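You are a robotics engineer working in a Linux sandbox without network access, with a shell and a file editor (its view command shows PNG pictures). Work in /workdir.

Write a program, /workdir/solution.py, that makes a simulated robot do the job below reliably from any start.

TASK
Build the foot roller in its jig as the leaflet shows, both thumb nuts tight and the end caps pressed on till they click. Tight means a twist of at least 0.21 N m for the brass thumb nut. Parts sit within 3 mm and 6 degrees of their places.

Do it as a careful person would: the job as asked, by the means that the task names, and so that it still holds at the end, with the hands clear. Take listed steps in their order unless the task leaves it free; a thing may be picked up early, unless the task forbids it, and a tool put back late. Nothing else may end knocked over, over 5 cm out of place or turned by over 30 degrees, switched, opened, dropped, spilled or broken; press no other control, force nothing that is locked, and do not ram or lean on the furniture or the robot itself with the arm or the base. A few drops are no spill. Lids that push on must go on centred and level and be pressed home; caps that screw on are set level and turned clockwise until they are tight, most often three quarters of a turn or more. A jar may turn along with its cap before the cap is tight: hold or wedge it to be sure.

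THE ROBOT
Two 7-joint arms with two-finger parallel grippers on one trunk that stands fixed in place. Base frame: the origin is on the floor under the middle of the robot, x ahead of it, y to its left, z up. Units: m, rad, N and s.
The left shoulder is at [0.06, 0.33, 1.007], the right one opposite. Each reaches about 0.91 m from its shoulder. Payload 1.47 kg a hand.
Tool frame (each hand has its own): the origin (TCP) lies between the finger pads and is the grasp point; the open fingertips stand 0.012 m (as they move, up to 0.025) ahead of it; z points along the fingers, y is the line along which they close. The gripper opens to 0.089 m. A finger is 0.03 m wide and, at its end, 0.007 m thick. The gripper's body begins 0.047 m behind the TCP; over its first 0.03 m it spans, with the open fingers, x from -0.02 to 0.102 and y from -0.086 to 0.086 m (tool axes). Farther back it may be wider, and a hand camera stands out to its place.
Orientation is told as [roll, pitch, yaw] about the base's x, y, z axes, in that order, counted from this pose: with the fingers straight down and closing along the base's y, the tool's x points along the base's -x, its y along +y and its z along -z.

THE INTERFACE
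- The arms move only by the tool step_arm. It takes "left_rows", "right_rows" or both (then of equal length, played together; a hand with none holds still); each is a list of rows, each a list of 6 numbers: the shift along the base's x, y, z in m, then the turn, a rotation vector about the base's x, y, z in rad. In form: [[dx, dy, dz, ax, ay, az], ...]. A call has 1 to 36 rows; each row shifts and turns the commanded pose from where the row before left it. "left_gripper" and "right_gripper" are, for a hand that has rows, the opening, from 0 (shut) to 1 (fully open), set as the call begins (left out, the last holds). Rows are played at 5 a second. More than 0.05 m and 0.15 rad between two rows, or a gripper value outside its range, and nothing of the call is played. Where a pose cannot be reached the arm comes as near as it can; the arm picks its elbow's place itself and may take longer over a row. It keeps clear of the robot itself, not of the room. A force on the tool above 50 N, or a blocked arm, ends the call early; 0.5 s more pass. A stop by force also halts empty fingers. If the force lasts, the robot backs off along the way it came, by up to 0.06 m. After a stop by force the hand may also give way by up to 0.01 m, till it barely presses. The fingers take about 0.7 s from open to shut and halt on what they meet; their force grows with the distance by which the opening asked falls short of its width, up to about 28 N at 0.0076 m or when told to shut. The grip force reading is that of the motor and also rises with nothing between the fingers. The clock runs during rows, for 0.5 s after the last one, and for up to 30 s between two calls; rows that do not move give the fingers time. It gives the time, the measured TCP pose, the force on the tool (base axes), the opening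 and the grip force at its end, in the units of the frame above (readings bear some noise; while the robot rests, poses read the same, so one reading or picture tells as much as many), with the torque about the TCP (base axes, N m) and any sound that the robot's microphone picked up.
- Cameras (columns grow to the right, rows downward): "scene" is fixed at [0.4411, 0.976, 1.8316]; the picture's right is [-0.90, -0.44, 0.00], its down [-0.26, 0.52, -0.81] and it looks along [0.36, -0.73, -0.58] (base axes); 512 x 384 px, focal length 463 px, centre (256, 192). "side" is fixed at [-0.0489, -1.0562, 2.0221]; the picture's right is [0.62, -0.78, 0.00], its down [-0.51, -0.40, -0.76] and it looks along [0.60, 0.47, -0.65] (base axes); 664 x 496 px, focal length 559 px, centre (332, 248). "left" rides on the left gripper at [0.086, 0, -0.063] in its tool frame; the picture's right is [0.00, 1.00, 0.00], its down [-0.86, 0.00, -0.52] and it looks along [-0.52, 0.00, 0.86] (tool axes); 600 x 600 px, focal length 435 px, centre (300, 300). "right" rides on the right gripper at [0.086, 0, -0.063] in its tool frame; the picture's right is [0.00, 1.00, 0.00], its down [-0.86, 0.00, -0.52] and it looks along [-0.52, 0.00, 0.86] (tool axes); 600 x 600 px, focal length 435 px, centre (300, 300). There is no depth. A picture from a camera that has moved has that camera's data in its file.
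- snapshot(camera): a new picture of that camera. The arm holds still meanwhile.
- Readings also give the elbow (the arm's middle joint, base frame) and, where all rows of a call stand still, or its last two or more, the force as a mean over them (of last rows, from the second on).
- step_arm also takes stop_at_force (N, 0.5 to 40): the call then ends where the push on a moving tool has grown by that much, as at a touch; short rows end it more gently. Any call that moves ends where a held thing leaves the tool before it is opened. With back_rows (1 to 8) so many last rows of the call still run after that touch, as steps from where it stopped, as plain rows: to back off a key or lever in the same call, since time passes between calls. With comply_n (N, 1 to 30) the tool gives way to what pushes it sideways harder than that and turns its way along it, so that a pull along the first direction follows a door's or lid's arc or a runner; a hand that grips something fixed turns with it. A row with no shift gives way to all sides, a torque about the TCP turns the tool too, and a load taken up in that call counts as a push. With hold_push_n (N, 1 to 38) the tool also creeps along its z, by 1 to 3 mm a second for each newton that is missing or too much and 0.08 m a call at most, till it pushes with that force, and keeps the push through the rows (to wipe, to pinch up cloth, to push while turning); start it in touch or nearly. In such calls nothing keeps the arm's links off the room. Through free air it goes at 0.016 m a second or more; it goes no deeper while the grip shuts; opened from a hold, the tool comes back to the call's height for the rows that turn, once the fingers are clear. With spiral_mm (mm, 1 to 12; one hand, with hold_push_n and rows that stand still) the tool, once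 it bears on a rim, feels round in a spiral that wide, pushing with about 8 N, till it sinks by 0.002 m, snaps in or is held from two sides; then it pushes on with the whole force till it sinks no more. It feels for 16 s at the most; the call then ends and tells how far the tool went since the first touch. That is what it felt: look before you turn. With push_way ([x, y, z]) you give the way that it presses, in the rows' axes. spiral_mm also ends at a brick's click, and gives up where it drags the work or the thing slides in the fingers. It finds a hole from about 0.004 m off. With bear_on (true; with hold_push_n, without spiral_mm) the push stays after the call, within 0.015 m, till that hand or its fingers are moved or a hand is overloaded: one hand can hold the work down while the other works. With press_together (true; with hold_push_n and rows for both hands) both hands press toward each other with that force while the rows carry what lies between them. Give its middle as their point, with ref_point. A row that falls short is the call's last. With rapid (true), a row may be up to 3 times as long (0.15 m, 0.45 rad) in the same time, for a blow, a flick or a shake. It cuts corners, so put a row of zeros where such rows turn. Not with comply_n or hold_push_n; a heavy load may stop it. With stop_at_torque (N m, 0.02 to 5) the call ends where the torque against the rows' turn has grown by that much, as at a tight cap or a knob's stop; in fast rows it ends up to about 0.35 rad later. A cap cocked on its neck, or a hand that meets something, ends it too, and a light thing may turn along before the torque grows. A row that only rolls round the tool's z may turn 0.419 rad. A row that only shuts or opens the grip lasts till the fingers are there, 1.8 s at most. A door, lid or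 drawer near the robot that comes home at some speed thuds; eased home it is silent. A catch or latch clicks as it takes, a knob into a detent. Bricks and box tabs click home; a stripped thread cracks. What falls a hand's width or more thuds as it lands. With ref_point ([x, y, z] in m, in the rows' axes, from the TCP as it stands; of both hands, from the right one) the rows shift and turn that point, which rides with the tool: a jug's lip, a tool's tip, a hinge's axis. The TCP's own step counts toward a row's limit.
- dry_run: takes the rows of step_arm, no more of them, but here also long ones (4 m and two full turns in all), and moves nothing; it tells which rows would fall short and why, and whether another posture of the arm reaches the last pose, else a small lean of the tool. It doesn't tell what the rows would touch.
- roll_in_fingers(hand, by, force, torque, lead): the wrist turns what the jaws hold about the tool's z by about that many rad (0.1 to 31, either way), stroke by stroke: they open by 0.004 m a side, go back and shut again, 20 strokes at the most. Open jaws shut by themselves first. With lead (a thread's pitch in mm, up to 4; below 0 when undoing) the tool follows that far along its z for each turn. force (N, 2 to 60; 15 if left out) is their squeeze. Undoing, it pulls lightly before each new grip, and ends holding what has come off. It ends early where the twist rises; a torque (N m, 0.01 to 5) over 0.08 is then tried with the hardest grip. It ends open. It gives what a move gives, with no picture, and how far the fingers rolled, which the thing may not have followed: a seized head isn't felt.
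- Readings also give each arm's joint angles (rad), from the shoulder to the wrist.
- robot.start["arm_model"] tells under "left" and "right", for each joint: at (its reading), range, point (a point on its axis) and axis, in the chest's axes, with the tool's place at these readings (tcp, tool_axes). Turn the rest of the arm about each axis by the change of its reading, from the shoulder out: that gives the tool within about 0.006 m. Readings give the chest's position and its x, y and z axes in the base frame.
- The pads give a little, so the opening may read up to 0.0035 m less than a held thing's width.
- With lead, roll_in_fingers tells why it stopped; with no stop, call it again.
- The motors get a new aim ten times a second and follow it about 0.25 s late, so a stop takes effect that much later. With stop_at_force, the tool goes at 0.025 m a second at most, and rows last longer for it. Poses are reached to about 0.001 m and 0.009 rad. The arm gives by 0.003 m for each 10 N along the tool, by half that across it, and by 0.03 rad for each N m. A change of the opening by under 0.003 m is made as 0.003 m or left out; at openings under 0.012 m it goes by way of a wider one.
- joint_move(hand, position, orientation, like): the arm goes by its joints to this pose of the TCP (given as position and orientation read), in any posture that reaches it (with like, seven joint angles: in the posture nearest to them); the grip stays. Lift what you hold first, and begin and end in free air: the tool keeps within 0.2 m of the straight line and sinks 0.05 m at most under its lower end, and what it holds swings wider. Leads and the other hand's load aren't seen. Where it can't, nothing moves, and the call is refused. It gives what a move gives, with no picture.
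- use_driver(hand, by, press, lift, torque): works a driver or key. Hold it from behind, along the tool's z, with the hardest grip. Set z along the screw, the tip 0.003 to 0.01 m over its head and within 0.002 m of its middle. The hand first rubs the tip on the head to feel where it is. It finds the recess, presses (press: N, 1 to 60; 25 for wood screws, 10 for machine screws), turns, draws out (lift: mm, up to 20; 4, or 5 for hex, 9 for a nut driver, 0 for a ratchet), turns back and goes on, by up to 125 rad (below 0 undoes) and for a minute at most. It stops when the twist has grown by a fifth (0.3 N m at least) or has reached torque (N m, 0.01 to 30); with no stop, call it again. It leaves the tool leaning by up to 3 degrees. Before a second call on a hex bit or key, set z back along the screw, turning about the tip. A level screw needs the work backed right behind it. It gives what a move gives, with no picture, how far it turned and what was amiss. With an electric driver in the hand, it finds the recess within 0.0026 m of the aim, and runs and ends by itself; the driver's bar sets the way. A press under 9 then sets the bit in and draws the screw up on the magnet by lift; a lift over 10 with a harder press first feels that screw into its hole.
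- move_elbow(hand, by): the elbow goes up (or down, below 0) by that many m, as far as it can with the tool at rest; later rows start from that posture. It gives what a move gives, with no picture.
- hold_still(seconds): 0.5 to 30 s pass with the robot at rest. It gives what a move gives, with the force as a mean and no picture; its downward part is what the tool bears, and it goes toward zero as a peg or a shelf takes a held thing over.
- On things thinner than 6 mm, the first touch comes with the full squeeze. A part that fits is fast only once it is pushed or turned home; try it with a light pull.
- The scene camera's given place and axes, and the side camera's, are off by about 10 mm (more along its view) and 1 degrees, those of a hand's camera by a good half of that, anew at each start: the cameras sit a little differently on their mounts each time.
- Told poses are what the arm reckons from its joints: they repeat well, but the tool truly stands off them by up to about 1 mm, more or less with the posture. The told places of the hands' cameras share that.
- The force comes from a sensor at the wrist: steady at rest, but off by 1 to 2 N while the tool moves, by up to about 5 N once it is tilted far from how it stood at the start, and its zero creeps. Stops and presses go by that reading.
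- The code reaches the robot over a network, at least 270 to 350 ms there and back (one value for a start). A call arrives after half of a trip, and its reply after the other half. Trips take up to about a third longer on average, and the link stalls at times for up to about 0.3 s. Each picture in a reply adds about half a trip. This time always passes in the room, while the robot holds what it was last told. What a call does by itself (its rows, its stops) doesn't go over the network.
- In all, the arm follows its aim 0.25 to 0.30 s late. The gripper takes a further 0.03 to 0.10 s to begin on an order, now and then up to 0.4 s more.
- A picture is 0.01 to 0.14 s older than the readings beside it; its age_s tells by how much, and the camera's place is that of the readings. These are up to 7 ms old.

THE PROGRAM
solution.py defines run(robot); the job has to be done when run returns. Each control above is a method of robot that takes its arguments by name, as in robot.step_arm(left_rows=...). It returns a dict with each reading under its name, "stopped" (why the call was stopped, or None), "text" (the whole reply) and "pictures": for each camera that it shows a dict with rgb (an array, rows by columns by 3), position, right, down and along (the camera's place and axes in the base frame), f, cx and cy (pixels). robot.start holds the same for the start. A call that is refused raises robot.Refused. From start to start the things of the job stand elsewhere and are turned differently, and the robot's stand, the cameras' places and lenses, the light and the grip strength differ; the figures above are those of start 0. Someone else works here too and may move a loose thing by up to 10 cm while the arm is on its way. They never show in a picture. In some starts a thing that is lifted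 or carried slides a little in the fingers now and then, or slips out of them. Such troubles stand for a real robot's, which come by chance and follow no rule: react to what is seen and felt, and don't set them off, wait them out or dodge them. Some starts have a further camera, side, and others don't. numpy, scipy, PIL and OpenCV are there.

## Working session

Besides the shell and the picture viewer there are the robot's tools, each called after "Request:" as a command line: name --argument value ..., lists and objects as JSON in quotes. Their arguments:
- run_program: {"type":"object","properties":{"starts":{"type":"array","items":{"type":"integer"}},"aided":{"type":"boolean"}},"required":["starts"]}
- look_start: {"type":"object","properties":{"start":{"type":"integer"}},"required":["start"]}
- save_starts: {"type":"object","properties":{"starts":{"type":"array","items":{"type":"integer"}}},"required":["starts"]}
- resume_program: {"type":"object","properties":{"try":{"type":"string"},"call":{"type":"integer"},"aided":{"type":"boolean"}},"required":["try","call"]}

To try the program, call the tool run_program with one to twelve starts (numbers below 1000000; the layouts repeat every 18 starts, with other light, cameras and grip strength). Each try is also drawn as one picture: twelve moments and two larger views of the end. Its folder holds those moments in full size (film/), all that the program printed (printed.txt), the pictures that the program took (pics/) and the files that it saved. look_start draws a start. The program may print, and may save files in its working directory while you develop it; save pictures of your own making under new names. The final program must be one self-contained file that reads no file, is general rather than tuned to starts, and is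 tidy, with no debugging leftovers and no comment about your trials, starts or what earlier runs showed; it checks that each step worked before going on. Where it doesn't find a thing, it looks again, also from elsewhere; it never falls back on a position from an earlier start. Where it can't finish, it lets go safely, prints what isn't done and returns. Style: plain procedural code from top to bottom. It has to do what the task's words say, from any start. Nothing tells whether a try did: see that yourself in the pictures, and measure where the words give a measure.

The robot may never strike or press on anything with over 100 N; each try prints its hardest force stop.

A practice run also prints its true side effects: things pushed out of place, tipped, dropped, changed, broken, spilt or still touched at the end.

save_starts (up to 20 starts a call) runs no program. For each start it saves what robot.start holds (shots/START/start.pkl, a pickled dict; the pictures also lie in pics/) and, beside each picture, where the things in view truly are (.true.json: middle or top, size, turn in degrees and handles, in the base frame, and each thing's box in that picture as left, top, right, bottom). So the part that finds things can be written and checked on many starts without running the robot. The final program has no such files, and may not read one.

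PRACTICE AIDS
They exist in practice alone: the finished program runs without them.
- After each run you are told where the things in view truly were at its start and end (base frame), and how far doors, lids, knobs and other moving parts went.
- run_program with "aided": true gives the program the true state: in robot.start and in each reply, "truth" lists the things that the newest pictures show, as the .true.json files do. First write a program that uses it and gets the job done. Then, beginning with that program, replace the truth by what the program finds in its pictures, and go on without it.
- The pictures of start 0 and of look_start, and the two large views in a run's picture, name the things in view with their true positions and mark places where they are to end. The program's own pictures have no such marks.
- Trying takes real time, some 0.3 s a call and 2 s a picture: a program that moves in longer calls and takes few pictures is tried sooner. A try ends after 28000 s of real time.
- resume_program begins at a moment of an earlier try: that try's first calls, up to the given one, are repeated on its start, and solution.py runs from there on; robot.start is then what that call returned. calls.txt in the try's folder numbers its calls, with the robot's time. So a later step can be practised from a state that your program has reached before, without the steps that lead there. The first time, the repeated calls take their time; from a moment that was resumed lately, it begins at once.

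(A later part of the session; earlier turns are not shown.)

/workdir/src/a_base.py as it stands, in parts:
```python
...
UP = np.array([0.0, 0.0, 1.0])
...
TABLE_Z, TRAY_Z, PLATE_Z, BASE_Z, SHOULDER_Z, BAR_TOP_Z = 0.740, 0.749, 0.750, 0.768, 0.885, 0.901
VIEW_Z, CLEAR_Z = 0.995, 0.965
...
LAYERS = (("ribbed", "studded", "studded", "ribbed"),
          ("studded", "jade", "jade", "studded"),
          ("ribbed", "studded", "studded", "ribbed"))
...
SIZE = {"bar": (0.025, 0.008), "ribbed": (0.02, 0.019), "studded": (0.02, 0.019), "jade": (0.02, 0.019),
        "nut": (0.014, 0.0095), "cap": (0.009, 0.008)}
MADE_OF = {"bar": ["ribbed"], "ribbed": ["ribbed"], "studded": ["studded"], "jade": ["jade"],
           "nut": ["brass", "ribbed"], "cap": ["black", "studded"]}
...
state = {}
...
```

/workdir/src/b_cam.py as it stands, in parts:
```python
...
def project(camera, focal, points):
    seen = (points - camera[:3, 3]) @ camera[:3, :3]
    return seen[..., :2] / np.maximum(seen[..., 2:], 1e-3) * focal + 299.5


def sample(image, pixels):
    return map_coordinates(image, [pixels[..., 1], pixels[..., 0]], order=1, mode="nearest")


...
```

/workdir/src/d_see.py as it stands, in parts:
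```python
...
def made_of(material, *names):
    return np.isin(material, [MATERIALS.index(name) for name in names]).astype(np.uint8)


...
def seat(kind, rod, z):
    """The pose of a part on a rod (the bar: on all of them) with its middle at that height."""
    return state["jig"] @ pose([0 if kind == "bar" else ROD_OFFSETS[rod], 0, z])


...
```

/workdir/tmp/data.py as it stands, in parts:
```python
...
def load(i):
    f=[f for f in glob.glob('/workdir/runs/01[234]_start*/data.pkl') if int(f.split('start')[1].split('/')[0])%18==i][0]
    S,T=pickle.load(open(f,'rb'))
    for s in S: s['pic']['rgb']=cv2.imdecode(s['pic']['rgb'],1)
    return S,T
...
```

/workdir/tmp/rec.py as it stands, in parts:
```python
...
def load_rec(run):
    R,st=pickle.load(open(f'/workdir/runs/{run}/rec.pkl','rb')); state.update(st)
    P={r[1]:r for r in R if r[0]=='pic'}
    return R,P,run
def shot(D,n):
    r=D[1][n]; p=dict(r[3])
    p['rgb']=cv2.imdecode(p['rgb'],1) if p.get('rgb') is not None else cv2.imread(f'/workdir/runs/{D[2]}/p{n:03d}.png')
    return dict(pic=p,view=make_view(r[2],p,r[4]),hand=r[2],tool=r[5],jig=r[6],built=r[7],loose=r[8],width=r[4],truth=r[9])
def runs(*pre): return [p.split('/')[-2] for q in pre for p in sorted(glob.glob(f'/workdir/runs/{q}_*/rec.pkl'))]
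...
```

View /workdir/tmp/a.png

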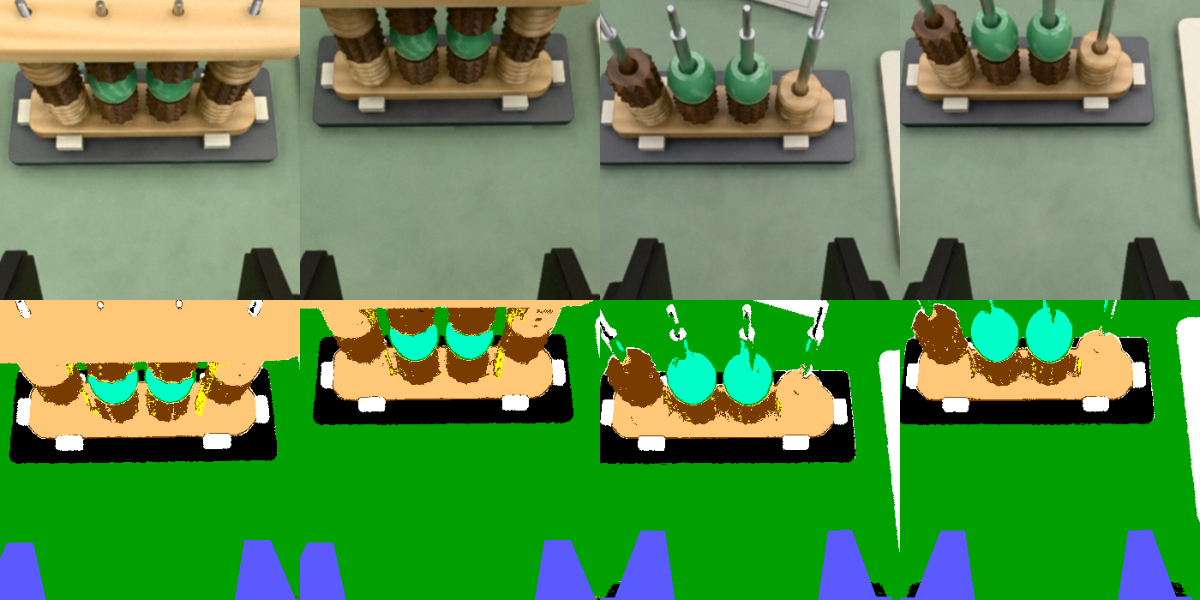

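```bash
cd /workdir/tmp && cat > t7.py <<'E'
from rec import *
ORDER=[(k,rod,BASE_Z+(2*l+1)*.019) for l,L in enumerate(LAYERS) for rod,k in enumerate(L)]+[('bar',0,.893)]
def share(view,kind,rod,z):
    radius,hh=SIZE[kind]; F=seat(kind,rod,z)
    a=np.radians(np.r_[110:251:10]); circle=np.c_[np.cos(a),np.sin(a),0*a]
    pts=F[:3,3]+np.vstack([circle*r*radius+UP*h*hh for r,h in ((.6,1),(.75,1),(.9,.7))])
    return sample(made_of(view['material'],*MADE_OF[kind]).astype(float),project(view['camera'],view['focal'],pts)).reshape(3,-1).mean(1)
res={}
for run in runs(*sys.argv[1:]):
    D=load_rec(run)
    for n,r in D[1].items():
        if abs(r[5][0,2]-np.sin(.8))>.01 or abs(r[5][2,3]-VIEW_Z)>.003 or len(r[7])>12: continue
        s=shot(D,n); state['jig']=s['jig']; i=len(s['built']); k,rod,z=ORDER[i]
        if run=='016_start58' and i==11: continue
        res.setdefault(('pos',k,i//4),[]).append(share(s['view'],k,rod,z))
        if i<12:
            res.setdefault(('hang',k,i//4),[]).append(share(s['view'],k,rod,.904))
            k,rod,z=ORDER[i+1]; res.setdefault(('neg',k,(i+1)//4),[]).append(share(s['view'],k,rod,z))
for k in sorted(res): v=np.array(res[k]); print(k,len(v),'min' if k[0]=='pos' else 'max',(v.min(0) if k[0]=='pos' else v.max(0)).round(2),'all %.2f'%(v.mean(1).min() if k[0]=='pos' else v.mean(1).max()))
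E
python t7.py 016
```

```text
('hang', 'jade', 1) 23 max [0. 0. 0.] all 0.00
('hang', 'ribbed', 0) 24 max [0.3  0.19 0.04] all 0.18
('hang', 'ribbed', 2) 21 max [0.32 0.3  0.47] all 0.32
('hang', 'studded', 0) 24 max [0.07 0.01 0.  ] all 0.03
('hang', 'studded', 1) 21 max [0.42 0.34 0.13] all 0.30
('hang', 'studded', 2) 20 max [0.07 0.1  0.47] all 0.18
('neg', 'bar', 3) 11 max [0.03 0.12 0.06] all 0.04
('neg', 'jade', 1) 22 max [0. 0. 0.] all 0.00
('neg', 'ribbed', 0) 12 max [1. 1. 1.] all 1.00
('neg', 'ribbed', 2) 20 max [0.   0.06 0.17] all 0.06
('neg', 'studded', 0) 24 max [0.   0.01 0.06] all 0.02
('neg', 'studded', 1) 24 max [0.11 0.12 0.1 ] all 0.08
('neg', 'studded', 2) 20 max [0. 0. 0.] all 0.00
('pos', 'bar', 3) 9 min [1. 1. 1.] all 1.00
('pos', 'jade', 1) 23 min [0.87 1.   0.91] all 0.95
('pos', 'ribbed', 0) 24 min [1.   1.   0.74] all 0.91
('pos', 'ribbed', 2) 21 min [0.   0.   0.06] all 0.02
('pos', 'studded', 0) 24 min [0.89 0.97 0.69] all 0.89
('pos', 'studded', 1) 21 min [0.94 0.88 0.82] all 0.92
('pos', 'studded', 2) 20 min [0.88 0.91 0.86] all 0.90
```

```bash
cd /workdir/tmp && sed -i "s/^        res.setdefault(('pos'/        if share(s['view'],k,rod,z).mean()<.7: print('low',run,n,i,s['tool'][:3,3])\n&/" t7.py && python t7.py 016 | grep low; grep -n "> build_in" ../runs/016_start58/log.txt | wc -l; python - <<'E'
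from rec import *
st=pickle.load(open('/workdir/shots/0/start.pkl','rb')); m=st['arm_model']['left']
print(type(m), list(m) if isinstance(m,dict) else len(m)); print(str(m)[:1100])
E
```

```text
low 016_start70 85 11 [ 0.459 -0.219  0.995]
low 016_start70 86 11 [ 0.419 -0.218  0.995]
12
<class 'dict'> ['at', 'range', 'point', 'axis', 'slides', 'tcp', 'tool_axes']
{'at': [-1.50186, -0.37769, 0.80198, 1.78984, 0.26843, 1.61967, 2.4185], 'range': [[-3.05433, 3.05433], [-2.02458, 2.05949], [-3.05433, 3.05433], [-0.05236, 3.15905], [-3.05433, 3.05433], [-1.65806, 3.10669], [-3.05433, 3.05433]], 'point': [[0.06, 0.33, 0.0], [0.06, 0.33, 0.0], [0.0526, 0.2222, 0.2724], [0.0925, 0.2535, 0.2858], [0.3599, 0.4621, 0.377], [0.3599, 0.4621, 0.377], [0.4169, 0.5123, 0.2799]], 'axis': [[0.0, 0.0, -1.0], [-0.9976, 0.0688, 0.0], [0.0254, 0.3679, -0.9295], [-0.6476, 0.7144, 0.265], [-0.7489, -0.661, -0.0482], [-0.6618, 0.7497, 0.0001], [0.0005, 0.0003, 1.0]], 'slides': [False, False, False, False, False, False, False], 'tcp': [0.4168, 0.5123, 0.1301], 'tool_axes': [[-1.0, 0.0, 0.0005], [0.0, 1.0, -0.0003], [-0.0005, -0.0003, -1.0]]}
```

```bash
cd /workdir && wc -l src/*.py && cat src/a_base.py src/g_arm.py
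```

```text
  129 src/a_base.py
   79 src/b_cam.py
   28 src/c_col.py
  155 src/d_see.py
  113 src/e_fit.py
  159 src/f_plan.py
  154 src/g_arm.py
  415 src/h_job.py
   85 src/z_dev.py
 1317 total
"""Builds the foot roller: three layers of rollers, the side bar, two thumb nuts, two end caps.

Each part is found and measured with the hand cameras, picked up, measured again in the hand,
put in its place under force control and checked there. Units: m, rad, N; base frame unless noted.
"""
import cv2
import numpy as np
from scipy.ndimage import gaussian_filter1d, map_coordinates, maximum_filter1d
from scipy.optimize import least_squares
from scipy.spatial import cKDTree
from scipy.spatial.transform import Rotation

# ---------------------------------------------------------------- the robot and the kit

UP = np.array([0.0, 0.0, 1.0])
SIDE = {"left": 1, "right": -1}
TOOL_DOWN = np.diag([-1.0, 1.0, -1.0])
FULL_OPENING = 0.089
CAMERA_AT = np.array([0.086, 0.0, -0.063])
CAMERA_PITCH = 0.5435
CAMERA_AXES = np.array([[0, -np.cos(CAMERA_PITCH), -np.sin(CAMERA_PITCH)],
                        [1, 0, 0],
                        [0, -np.sin(CAMERA_PITCH), np.cos(CAMERA_PITCH)]])

TABLE_Z, TRAY_Z, PLATE_Z, BASE_Z, SHOULDER_Z, BAR_TOP_Z = 0.740, 0.749, 0.750, 0.768, 0.885, 0.901
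VIEW_Z, CLEAR_Z = 0.995, 0.965
ROD_OFFSETS = (0.069, 0.023, -0.023, -0.069)
TIP_Z = (0.9135, 0.911, 0.911, 0.9135)
TIP_RADII = (0.0021, 0.00195, 0.00195, 0.0021)
ROLLERS = ("ribbed", "studded", "jade")
LAYERS = (("ribbed", "studded", "studded", "ribbed"),
          ("studded", "jade", "jade", "studded"),
          ("ribbed", "studded", "studded", "ribbed"))
KIT = {"ribbed": 4, "studded": 6, "jade": 2, "bar": 1, "nut": 2, "cap": 2}
NAMES = {"ribbed": "ribbed roller", "studded": "studded roller", "jade": "jade roller",
         "bar": "side bar", "nut": "thumb nut", "cap": "end cap"}

# Half the width and half the height of each part, and the materials that it may look like.
SIZE = {"bar": (0.025, 0.008), "ribbed": (0.02, 0.019), "studded": (0.02, 0.019), "jade": (0.02, 0.019),
        "nut": (0.014, 0.0095), "cap": (0.009, 0.008)}
MADE_OF = {"bar": ["ribbed"], "ribbed": ["ribbed"], "studded": ["studded"], "jade": ["jade"],
           "nut": ["brass", "ribbed"], "cap": ["black", "studded"]}
HALF_WIDTH_SEEN = {"bar": (0.02, 0.033), "ribbed": (0.0165, 0.026), "studded": (0.015, 0.026), "jade": (0.015, 0.026),
                   "nut": (0.011, 0.0165), "cap": (0.006, 0.0125)}
# Outlines: (radius, height) of the round parts; (end, corner radius) of the bar.
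PROFILE = {"ribbed": [(0.018, -0.019), (0.0197, -0.0165), (0.0197, 0.0165), (0.018, 0.019)],
           "studded": [(0.0165, -0.019), (0.0185, -0.015), (0.0185, 0.015), (0.0165, 0.019)],
           "jade": [(0.0194 - 17 * z ** 2, z) for z in np.linspace(-0.019, 0.019, 9)],
           "nut": [(0.008, -0.0095), (0.0137, -0.002), (0.0137, 0.008), (0.0125, 0.0095)],
           "cap": [(0.0087, -0.008), (0.0087, 0.005), (0.007, 0.008)]}
HOLE = {"ribbed": (0.0055, 0.0165), "studded": (0.0055, 0.0165), "jade": (0.0055, 0.0165), "bar": (0.0035, 0.008)}
BAR_CORNERS = ((1, 0.012), (-1, 0.02))
LONGEST_STRETCH = 0.638
PICK_SPARE, PLACE_SPARE = 0.016, 0.008
RESTING_OFFSETS = ((-0.125, 0), (-0.165, 0), (-0.125, 0.06), (-0.125, -0.06), (-0.165, 0.06), (-0.165, -0.06))
# Height of a part's middle when it is let go on its rod.
RELEASE_Z = {"ribbed": 0.895, "studded": 0.895, "jade": 0.895, "bar": 0.893, "nut": 0.916, "cap": 0.910}
SEARCH_OFFSETS = [(0, 0, 0)] + [(radius * np.cos(angle), radius * np.sin(angle), 0)
                                for radius, first in ((0.0012, 0), (0.0022, 0.5)) for angle in np.arange(first, 6, np.pi / 3)]
SURVEY_Y = {"right": (-0.55, -0.35, -0.15), "left": (0.35, 0.15, -0.02)}
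SURVEY_SHIFTS = ((0, 0, 0), (-0.1, 0.04, 0.03), (0.06, -0.05, 0.0))
NUT_OPENING, STROKE, WANTED_TORQUE, LEAST_TORQUE = 0.036, 0.785, 0.28, 0.24
MAP_CORNER, MAP_SHAPE = np.array([0.25, -0.9]), (850, 1700)

state = {}


# ---------------------------------------------------------------- geometry

def turn(vector):
    return Rotation.from_rotvec(vector).as_matrix()


def pose(position, axes=np.eye(3)):
    result = np.eye(4)
    result[:3, :3], result[:3, 3] = axes, position
    return result


def shifted(frame, by):
    return pose(frame[:3, 3] + by, frame[:3, :3])


def at_height(frame, z):
    return shifted(frame, UP * (z - frame[2, 3]))


def apply(frame, points):
    return points @ frame[:3, :3].T + frame[:3, 3]


def rotation_between(start, end):
    return Rotation.from_matrix(end[:3, :3] @ start[:3, :3].T).as_rotvec()


def swung(frame, about, angle):
    """A pose turned about the upright through a point."""
    return pose(about) @ pose(np.zeros(3), turn(UP * angle)) @ pose(-about) @ frame


def unit(vectors):
    return vectors / np.linalg.norm(vectors, axis=-1, keepdims=True)


def lean(heading, tilt):
    """Tool axes with the fingers tilted from straight down toward a heading, camera on that side."""
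    return Rotation.from_euler("ZYZ", [heading, -tilt, np.pi]).as_matrix() @ TOOL_DOWN


def ring(radius, z, count=36):
    angles = np.linspace(0, 2 * np.pi, count, endpoint=False)
    return np.c_[radius * np.cos(angles), radius * np.sin(angles), np.full(count, z)]


def robust_step(gaps, values, tolerance):
    """Improves values (each expected within about 1 of zero) so that the gaps close; outliers count little."""
    now = gaps(values) / tolerance
    slopes = np.stack([(gaps(values + 0.01 * axis) / tolerance - now) / 0.01 for axis in np.eye(len(values))], 1)
    step = np.zeros(len(values))
    for _ in range(6):
        weighted = slopes.T / (1 + (now + slopes @ step) ** 2)
        step = -np.linalg.solve(weighted @ slopes + 0.1 * np.eye(len(values)), weighted @ now + 0.1 * values)
    return values + step


def fingertip_z(opening):
    """How far the fingertips stand ahead of the TCP; the fingers swing on 55 mm links."""
    return np.sqrt(0.055 ** 2 - (opening / 2 - 0.009) ** 2) - 0.0299



# ---------------------------------------------------------------- moving the arms

def read(hand, name):
    return np.array(state["reading"][f"{hand}_{name}"])


def tool(hand):
    """The hand's measured pose, in agreement with the told place of its camera."""
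    axes = Rotation.from_euler("xyz", read(hand, "orientation")).as_matrix() @ TOOL_DOWN
    return pose(read(hand, "position") + state[hand]["offset"], axes)


def aim(hand):
    """The hand's commanded pose."""
    return state[hand]["aim"]


def note(hand, reply, target):
    """Keeps the readings of a move and where the hand is aimed now. Returns whether the move ended early."""
    state["reading"].update(reply)
    state["clicks"] += "heard: snap" in reply["text"]
    state[hand]["aim"] = tool(hand) if reply["stopped"] or "out of reach" in reply["text"] else target
    return bool(reply["stopped"])


def take_picture(hand):
    picture = state["robot"].snapshot(camera=hand)["pictures"][hand]
    correction = picture["position"] - apply(tool(hand), CAMERA_AT)
    state[hand].update(offset=state[hand]["offset"] + correction, aim=shifted(aim(hand), correction))
    return picture


def look(hand):
    return make_view(hand, take_picture(hand), read(hand, "width"))


def rows_along(path):
    return [[*(end[:3, 3] - start[:3, 3]).tolist(), *rotation_between(start, end).tolist()] for start, end in zip(path, path[1:])]


def follow(hand, path, **options):
    """Moves through poses that lie close together. Returns whether it was stopped."""
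    for first in range(0, len(path), 36):
        part = path[first:first + 36]
        if note(hand, state["robot"].step_arm(**{f"{hand}_rows": rows_along([aim(hand)] + part)}, **options), part[-1]):
            return True
    return False


def line(start, end, stride=0.025):
    """Poses that lead from one to another in even steps."""
    shift, rotation = end[:3, 3] - start[:3, 3], rotation_between(start, end)
    count = int(max(np.linalg.norm(shift) / stride, np.linalg.norm(rotation) / 0.12)) + 1
    return [pose(start[:3, 3] + share * shift, turn(share * rotation) @ start[:3, :3]) for share in np.arange(1, count + 1) / count]


def lines(start, stations, stride=0.025):
    return [frame for one, other in zip([start] + stations, stations) for frame in line(one, other, stride)]


def glide(hand, *stations):
    """Moves in straight lines through some poses and comes to rest."""
    follow(hand, lines(aim(hand), [*stations, stations[-1]]))


def lower(hand, z, stride, force):
    """Goes straight down to a height or till it meets something."""
    start = aim(hand)
    if follow(hand, line(start, at_height(start, z), stride), stop_at_force=force):
        state[hand]["aim"] = at_height(start, tool(hand)[2, 3])


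def set_opening(hand, width):
    follow(hand, [aim(hand)], **{f"{hand}_gripper": width / FULL_OPENING})


def holds(hand, kind):
    return abs(read(hand, "width") - 2 * SIZE[kind][0]) < 0.004


def is_at(hand, target, within=0.005):
    return (np.linalg.norm(tool(hand)[:3, 3] - target[:3, 3]) < within
            and np.linalg.norm(rotation_between(tool(hand), target)) < 10 * within)


def raised(frame, z):
    """A pose of the hand, lifted if need be so that its lowest point is at that height."""
    half = corners(*hand_boxes(0.04)).reshape(-1, 3)
    return shifted(frame, UP * max(z - apply(frame, np.vstack([half, half * [1, -1, 1]]))[:, 2].min(), 0))


def within_reach(hand, frame):
    """A pose, drawn toward the shoulder if it is too far out."""
    inward = unit((shoulder(hand) - frame[:3, 3]) * [1, 1, 0])
    for _ in range(100):
        if stretch(hand, frame) <= LONGEST_STRETCH:
            break
        frame = shifted(frame, 0.003 * inward)
    return frame


def go_upright(hand, target):
    """Moves up or down, as straight as the reach allows."""
    if not is_at(hand, target):
        follow(hand, [within_reach(hand, frame) for frame in line(aim(hand), target) + [target]])


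def fly(hand, target):
    """Takes a hand over all that is on the table to a pose. Returns whether it got there."""
    go_upright(hand, raised(aim(hand), CLEAR_Z))
    above, side = within_reach(hand, raised(target, CLEAR_Z)), SIDE[hand]
    posture = [float(-side * bearing(hand, above[:3, 3])), 0.3, 0, 1.3, 0, 0.8, float(side * wrist_spin(hand, above))]
    try:
        note(hand, state["robot"].joint_move(
            hand=hand, position=(above[:3, 3] - state[hand]["offset"]).tolist(),
            orientation=Rotation.from_matrix(above[:3, :3] @ TOOL_DOWN).as_euler("xyz").tolist(), like=posture), above)
    except state["robot"].Refused:
        glide(hand, above)
    if is_at(hand, above):
        go_upright(hand, target)
    arrived = is_at(hand, within_reach(hand, target))
    if not arrived:
        state[hand]["failed"].append(target)
    return arrived


def park(hand):
    """Takes a hand out to its side, unless it is there and clear of the table."""
    x, y, z = tool(hand)[:3, 3]
    if x > 0.46 or SIDE[hand] * y < 0.48 or z < 1.05:
        fly(hand, pose([0.42, 0.56 * SIDE[hand], 1.1], lean(0, CAMERA_PITCH)))


def travel(hand, target):
    """Like fly, with the other hand out of the way."""
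    park("left" if hand == "right" else "right")
    return fly(hand, target)


def carry(hand, kind, held, target):
    """Takes the held part to a pose, unhurried and no higher than the things on the way demand. Returns success."""
    start = aim(hand)
    route = np.array([start] + line(start, at_height(target, start[2, 3]), 0.02))
    points = np.vstack([hand_points(kind, 0), apply(held, outer_points(kind))])
    levels = maximum_filter1d(start[2, 3] + 0.012 - headroom(points, route, height_maps()[1]), 3)
    levels[-1] = max(levels[-1], target[2, 3])
    levels = np.minimum(np.maximum.accumulate(levels), np.maximum.accumulate(levels[::-1])[::-1])
    stations = [within_reach(hand, frame) for frame in [*map(at_height, route, levels), target, target]]
    if (route[:, 2, 2].max() < -0.6 and len(stations) <= 36
            and "every row is in reach" in state["robot"].dry_run(**{f"{hand}_rows": rows_along([start] + stations)})["text"]):
        follow(hand, lines(start, stations))
    return holds(hand, kind) and (is_at(hand, stations[-1]) or travel(hand, target)) and holds(hand, kind)
```

```bash
cd /workdir && cat src/h_job.py
```

```text
# ---------------------------------------------------------------- looking round

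def survey_pictures(hand, shift):
    set_opening(hand, FULL_OPENING)
    pictures = []
    for y in SURVEY_Y[hand]:
        travel(hand, pose(np.add([0.57, y, 1.08], shift), lean(0, CAMERA_PITCH)))
        pictures.append(take_picture(hand))
    return pictures


def first_survey():
    """Calibrates both hand cameras, finds the jig and its rods, and maps what lies on the table."""
    views = []
    for shift in SURVEY_SHIFTS:
        qualities = []
        for hand in SURVEY_Y:
            pictures = survey_pictures(hand, shift)
            mount, table, quality = calibrate(pictures)
            if quality > state[hand]["quality"]:
                state[hand].update(mount=mount, lookup=material_lookup(table), quality=quality)
            views += [(hand, picture) for picture in pictures]
            qualities.append(state[hand]["quality"])
        jigs = [jig for hand, picture in views if (jig := find_jig(make_view(hand, picture, FULL_OPENING))) is not None]
        if jigs and min(qualities) > 0.5 and find_rods(jigs[-1]):
            break
    else:
        raise RuntimeError("the jig was not found")
    views = [make_view(hand, picture, FULL_OPENING) for hand, picture in views]
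    for view in views:
        extend_maps(view)
    for view in views:
        update_loose_parts(view)


def find_rods(rough_jig):
    """Measures the bare frame from close by. Returns whether its rods were seen."""
    hand = "right"
    for back in (0.09, 0.12):
        state["jig"] = rough_jig
        travel(hand, pose(rough_jig[:3, 3] + [-back, 0, VIEW_Z], lean(0, CAMERA_PITCH)))
        if measure_rods(look(hand), range(4), 0.015):
            return True
    return False


def search(kind, wanted):
    """Looks over the table from more places till that many loose parts of a kind are known."""
    for shift in SURVEY_SHIFTS:
        for hand in SURVEY_Y:
            if len(loose_parts(kind)) < wanted:
                for picture in survey_pictures(hand, shift):
                    update_loose_parts(make_view(hand, picture, FULL_OPENING))
    return len(loose_parts(kind)) >= wanted


def loose_parts(kind, near=np.eye(4)):
    """The poses of the loose parts of a kind, the nearest to a place first."""
    return sorted((frame for other, frame in state["loose"] if other == kind),
                  key=lambda frame: np.linalg.norm(frame[:2, 3] - near[:2, 3]))


def forget(frame):
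    state["loose"] = [entry for entry in state["loose"] if entry[1] is not frame]


def level_spread(kind):
    """How a part that rests on something may differ from a guess."""
    return np.array([0.003, 0.003, 1e-5, 1e-5, 1e-5, 0.03 if kind == "bar" else 1e-5])


def fit_loose_part(kind, rough, views):
    """The pose of a part that may stand, lean or lie, and how well it fits the views."""
    radius, half_height = SIZE[kind]
    place = np.r_[rough[:2, 3], TRAY_Z + half_height - 0.003]
    if kind == "bar":
        postures = [turn(UP * angle) @ rough[:3, :3] for angle in (0, np.pi)]
        spread = np.array([0.004, 0.004, 0.004, 0.03, 0.02, 0.05])
    else:
        postures = [np.eye(3)] + [turn(UP * k * np.pi / 6) @ turn([0, np.pi / 2, 0]) for k in range(6 if kind in ROLLERS else 12)]
        spread = np.array([0.004, 0.004, 0.004, 0.15, 0.15, 0.15])
    fits = [measure(kind, pose(place, axes), views, spread) for axes in postures]
    frame, score = max(fits, key=lambda fit: fit[1] + 0.06 * abs(fit[0][2, 2]))
    axis = frame[:3, 2]
    if axis[2] > np.cos(0.06 if kind == "bar" else 0.14):
        flat_axis, height = UP, half_height
    elif abs(axis[2]) < 0.14:
        flat_axis, height = unit(axis * [1, 1, 0]), radius
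    else:
        return frame, score
    z = min(TABLE_Z + height, TRAY_Z + height, key=lambda level: abs(level - frame[2, 3]))
    flat = pose(np.r_[frame[:2, 3], z if abs(z - frame[2, 3]) < 0.0045 else frame[2, 3]],
                Rotation.align_vectors([flat_axis], [axis])[0].as_matrix() @ frame[:3, :3])
    return measure(kind, flat, views, level_spread(kind), reach=0.004)[0], score


def examine(kind, rough, goal):
    """Looks at a loose part from two sides. Returns its pose, or None."""
    plan = plan_move(kind, rough, goal)
    hand = plan[0] if plan else "left" if rough[1, 3] > 0 else "right"
    heading = bearing(hand, rough[:3, 3])
    views = []
    for aside in (0.1, -0.1):
        place = np.r_[rough[:2, 3], VIEW_Z] + turn(UP * heading) @ [-0.09, aside, 0]
        travel(hand, pose(np.maximum(place, [0.4, -1, 0]), lean(heading, CAMERA_PITCH)))
        views.append(look(hand))
        update_loose_parts(views[-1])
    nearest = loose_parts(kind, rough)[:1]
    if not nearest or np.linalg.norm(nearest[0][:2, 3] - rough[:2, 3]) > 0.04:
        return None
    frame, score = fit_loose_part(kind, nearest[0], views)
    if score < 0.4:
        return None
    forget(nearest[0])
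    state["loose"].append((kind, frame))
    return frame


def is_in_place(hand, kind, rod, z):
    """Looks from the front whether a part's top shows at its seat, and nothing like it higher up."""
    radius, half_height = SIZE[kind]
    frame = seat(kind, rod, z)
    angles = np.radians([-70, -60, -50, -40, 40, 50, 60, 70])
    top = frame[:3, 3] + np.c_[np.cos(angles), np.sin(angles), 0 * angles] * 0.65 * radius + UP * half_height
    for back in (0.17, 0.21):
        travel(hand, pose(np.r_[frame[:2, 3], VIEW_Z] - [back, 0, 0], lean(0, 0.8)))
        view = look(hand)
        like_it = made_of(view["material"], *MADE_OF[kind]).astype(float)
        at_seat, higher = (sample(like_it, project(view["camera"], view["focal"], top + UP * lift)).mean() for lift in (0, 0.035))
        if at_seat > 0.5 and higher < 0.4:
            return True
    return False


# ---------------------------------------------------------------- picking and placing

def pick_up(hand, kind, frame, held):
    """Grips a loose part. Returns its measured pose in the tool frame, or None with an empty hand."""
    opening = 2 * SIZE[kind][0] + PICK_SPARE
    target = best_pose(hand, kind, frame, held, height_maps(frame), PICK_SPARE)
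    set_opening(hand, opening)
    if not travel(hand, shifted(target, 0.05 * UP)):
        return None
    seen, score = measure(kind, frame, [look(hand)], level_spread(kind))
    if score < 0.4 or np.linalg.norm(seen[:3, 3] - frame[:3, 3]) > 0.006:
        return None
    target = seen @ np.linalg.inv(frame) @ target
    glide(hand, shifted(target, 0.048 * UP))
    lower(hand, target[2, 3], 0.004, 5)
    if not is_at(hand, target, 0.003):
        return None
    set_opening(hand, 0)
    if holds(hand, kind):
        view = look(hand)
        guess = tool(hand) @ held
        guess[2, 3] = seen[2, 3]
        gripped, score = measure(kind, guess, [view], level_spread(kind), reach=0.006)
        if score > 0.3:
            forget(frame)
            return np.linalg.inv(tool(hand)) @ gripped
    set_opening(hand, opening)
    return None


def lay_down(hand, kind, held, frame):
    """Sets the held part down gently at a free place and lets go."""
    target = best_pose(hand, kind, frame, held, height_maps(), PLACE_SPARE)
    if target is None:
        target = min(alike(kind, frame) @ np.linalg.inv(held), key=lambda option: (strain(hand, option), option[2, 2]))
    carry(hand, kind, held, shifted(target, 0.02 * UP))
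    if holds(hand, kind):
        lower(hand, target[2, 3] - 0.012, 0.002, 3)
        set_opening(hand, 2 * SIZE[kind][0] + PLACE_SPARE)
        state["loose"].append((kind, tool(hand) @ held))


def inspect(hand, kind, held, target):
    """Measures the rods and the held part from beside the place where it goes. Returns its pose in the hand."""
    ahead = unit(np.cross(UP, target[:3, 1]))
    if kind == "bar":
        beside = raised(target, max(TIP_Z) + 0.05)
        camera = beside @ pose(CAMERA_AT, CAMERA_AXES)
        aim = camera[:3, 3] + camera[:3, 2] * (max(TIP_Z) - camera[2, 3]) / camera[2, 2]
        beside = shifted(beside, ahead * ((state["jig"][:3, 3] - aim) @ ahead - 0.02) - [0.065, 0, 0])
    else:
        beside = shifted(raised(target, max(TIP_Z) + 0.03), -0.08 * ahead)
    if not carry(hand, kind, held, beside):
        return None
    view = look(hand)
    if view["camera"][2, 2] < -0.6:
        measure_rods(view, bare_rods(), 0.004)
    expected, axes = tool(hand) @ held, tool(hand)[:3, :3]
    _, score_if_still = measure(kind, expected, [view], np.full(6, 1e-6), axes, 0.0025)
    slid, score = measure(kind, expected, [view], np.array([0.003, 1e-5, 0.003, 1e-5, 0.05, 1e-5]), axes)
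    return np.linalg.inv(tool(hand)) @ slid if score > max(score_if_still + 0.15, 0.45) else held


def bare_rods():
    covered = [rod for kind, rod, _ in state["built"] if kind in ("nut", "cap")]
    return [rod for rod in range(4) if rod not in covered]


def feel_down(hand, kind, target, offsets):
    """Lowers the held part along its rod, trying again a little aside where it catches. Returns success."""
    over_tip = target[2, 3] + max(TIP_Z) + 0.004 - (RELEASE_Z[kind] - SIZE[kind][1])
    deepest = target[2, 3] - (0.003 if kind in ROLLERS else 0.008)
    glide(hand, at_height(target, aim(hand)[2, 3]), at_height(target, over_tip))
    for offset in offsets:
        if any(offset):
            free = aim(hand)[2, 3] + 0.003
            glide(hand, at_height(aim(hand), free), at_height(shifted(target, offset), free))
        if not holds(hand, kind):
            return False
        lower(hand, deepest, 0.002 if kind in ROLLERS else 0.0015, 7 if kind == "bar" else 4)
        if tool(hand)[2, 3] < target[2, 3] + 0.0025:
            return holds(hand, kind)
    glide(hand, at_height(aim(hand), over_tip + 0.01))
    return False


def put_on(hand, kind, held, rod, z):
    """Puts the held part on its rod and lets go. Returns whether it did."""
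    heights = height_maps()
    target = best_pose(hand, kind, seat(kind, rod, RELEASE_Z[kind]), held, heights, PLACE_SPARE)
    for offsets in (SEARCH_OFFSETS[:7], SEARCH_OFFSETS):
        held = None if target is None else inspect(hand, kind, held, target)
        if held is None:
            return False
        target = best_pose(hand, kind, seat(kind, rod, RELEASE_Z[kind]), held, heights, PLACE_SPARE, target)
        if target is not None and feel_down(hand, kind, target, offsets):
            break
    else:
        return False
    if kind in ROLLERS:
        deeper = np.array(line(aim(hand), shifted(target, UP * (z - RELEASE_Z[kind])), 0.002))
        free = np.cumprod(np.isfinite(crowding(kind, deeper, heights, PLACE_SPARE))).sum()
        if free > 2:
            lower(hand, deeper[free - 2, 2, 3], 0.004, 4)
    set_opening(hand, 2 * SIZE[kind][0] + PLACE_SPARE)
    return True


def bring(kind, rod, z, attempt):
    """One go at getting a part of a kind onto a rod. Returns the hand that put it there, or None."""
    goal = seat(kind, rod, RELEASE_Z[kind])
    if not search(kind, 1):
        raise RuntimeError(f"no loose {NAMES[kind]} is found")
    choices = loose_parts(kind, goal)
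    frame = examine(kind, choices[attempt // 2 % len(choices)], goal)
    plan = None if frame is None else plan_move(kind, frame, goal)
    if plan is None:
        return None
    hand, held, resting_place = plan
    held = pick_up(hand, kind, frame, held)
    if held is None:
        return None
    if resting_place is None and put_on(hand, kind, held, rod, z):
        return hand
    if holds(hand, kind):
        lay_down(hand, kind, held, frame if resting_place is None else resting_place)
    search(kind, still_needed(kind))
    return None


# ---------------------------------------------------------------- nuts and caps

def working_pose(hand, point, contact, swing):
    """The easiest leaning pose with a point of the hand (tool frame) at a place, free to swing about it."""
    options = [pose(point, lean(bearing(hand, point) + aside, tilt)) @ pose(-np.array(contact))
               for tilt in (0.55, 0.66, 0.8) for aside in (0, 0.2, -0.2)]
    costs = [max(strain(hand, swung(option, point, angle)) for angle in (-swing, swing)) + 20 * (1 + option[2, 2]) for option in options]
    if not np.isfinite(min(costs)):
        raise RuntimeError("a rod is out of reach")
    return options[np.argmin(costs)]


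def swing_to(hand, middle, axis, angle, **options):
    """Swings the hand about a nut to an angle from the middle of its stroke. Returns whether it was stopped."""
    start = rotation_between(middle, aim(hand))[2]
    angles = np.linspace(start, angle, int(abs(angle - start) / 0.145) + 2)[1:]
    return follow(hand, [swung(middle, axis, between) for between in angles], **options)


def torque_about(hand, axis):
    return (read(hand, "wrist_torque") + np.cross(tool(hand)[:3, 3] - axis, read(hand, "force")))[2]


def final_twist(hand, axis):
    """Turns the nut on in small steps. Returns the greatest torque that it bore."""
    unloaded = []
    for _ in range(8):
        follow(hand, [aim(hand)])
        unloaded.append(torque_about(hand, axis))
    set_opening(hand, 0)
    torques, greatest = [0, 0], 0
    while len(torques) < 45 and greatest < WANTED_TORQUE:
        follow(hand, [swung(aim(hand), axis, -0.025)])
        torques.append(torque_about(hand, axis) - np.mean(unloaded))
        greatest = max(greatest, np.mean(torques[-3:]))
    set_opening(hand, NUT_OPENING)
    return greatest


def tighten(hand, rod):
    """Turns a nut clockwise, stroke by stroke, till it is tight. Returns False if it is not on its rod."""
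    axis = seat("nut", rod, BAR_TOP_Z + 0.002)[:3, 3]
    middle = working_pose(hand, axis, [-0.0147, 0, fingertip_z(2 * SIZE["nut"][0])], STROKE)
    start = swung(middle, axis, STROKE)
    travel(hand, shifted(start, 0.03 * UP))
    lower(hand, start[2, 3], 0.003, 5)
    if not is_at(hand, start, 0.003):
        return False
    turned = 0
    for _ in range(40):
        set_opening(hand, 0)
        if not holds(hand, "nut"):
            set_opening(hand, NUT_OPENING)
            return False
        resists = swing_to(hand, middle, axis, -STROKE, stop_at_torque=0.15)
        turned += STROKE - rotation_between(middle, tool(hand))[2]
        set_opening(hand, NUT_OPENING)
        swing_to(hand, middle, axis, STROKE)
        if resists:
            if final_twist(hand, axis) > LEAST_TORQUE:
                break
            swing_to(hand, middle, axis, STROKE)
    else:
        raise RuntimeError("a thumb nut does not get tight")
    if turned < 25:
        raise RuntimeError("a thumb nut jams before it reaches the bar")
    return True


def press_cap(hand, rod):
    """Presses a cap straight down with the shut fingertips till it clicks. Returns False if it is not on its rod."""
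    top = seat("cap", rod, RELEASE_Z["cap"] + SIZE["cap"][1])[:3, 3]
    target = working_pose(hand, top, [-0.0135, 0, fingertip_z(0)], 0)
    go_upright(hand, raised(aim(hand), CLEAR_Z))
    set_opening(hand, 0)
    for _ in range(3):
        if not travel(hand, shifted(target, 0.01 * UP)):
            raise RuntimeError("an end cap is out of reach")
        unloaded, force = read(hand, "force"), np.zeros(3)
        lower(hand, target[2, 3] - 0.01, 0.0015, 3)
        if abs(tool(hand)[2, 3] - target[2, 3]) > 0.0045:
            return False
        for _ in range(35):
            if state["clicks"] or force[2] > 41:
                break
            follow(hand, [shifted(aim(hand), np.r_[0.0001 * force[:2], -0.0018])])
            force = read(hand, "force") - unloaded
        glide(hand, at_height(aim(hand), target[2, 3]), shifted(target, 0.01 * UP))
        if state["clicks"]:
            return True
    raise RuntimeError("an end cap does not click")


# ---------------------------------------------------------------- the job

def still_needed(kind):
    return KIT[kind] - sum(other == kind for other, _, _ in state["built"])


def build_in(kind, rod, z):
    """Gets a part onto its rod, fixes it there if it is a nut or a cap, and makes sure of it."""
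    for hand in SIDE:
        state[hand]["failed"] = []
    for attempt in range(10):
        state["clicks"] = 0
        hand = bring(kind, rod, z, attempt)
        if hand is None:
            continue
        if kind == "nut":
            is_done = tighten(hand, rod)
        elif kind == "cap":
            is_done = press_cap(hand, rod)
        else:
            is_done = is_in_place(hand, kind, rod, z)
        if is_done:
            state["built"].append((kind, rod, z))
            return
        if not search(kind, still_needed(kind)):
            raise RuntimeError(f"the {NAMES[kind]} does not sit in its place")
    raise RuntimeError(f"the {NAMES[kind]} cannot be put on")


def build():
    first_survey()
    for level, layer in enumerate(LAYERS):
        for rod, kind in enumerate(layer):
            build_in(kind, rod, BASE_Z + (2 * level + 1) * SIZE[kind][1])
        state["to do"].pop(0)
    for kind, rod in (("bar", 0), ("nut", 0), ("nut", 3), ("cap", 1), ("cap", 2)):
        build_in(kind, rod, RELEASE_Z[kind])
        state["to do"].pop(0)


def run(robot):
    state.clear()
    state.update({"robot": robot, "reading": dict(robot.start), "clicks": 0, "loose": [], "built": []})
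    state.update({name: np.zeros(MAP_SHAPE, np.uint8) for name in ("table", "tray", "leaflet")})
    state.update({hand: {"offset": np.zeros(3), "failed": [], "quality": -1} for hand in SIDE})
    for hand in SIDE:
        state[hand]["aim"] = tool(hand)
    state["to do"] = ["first layer of rollers", "second layer of rollers", "third layer of rollers", "side bar",
                      "left thumb nut", "right thumb nut", "left end cap", "right end cap"]
    try:
        build()
        print("The foot roller is built.")
    except (RuntimeError, robot.Refused) as trouble:
        print(f"Stopped because {trouble}. Not done: {', '.join(state['to do'])}.")
    for hand in SIDE:
        park(hand)
```

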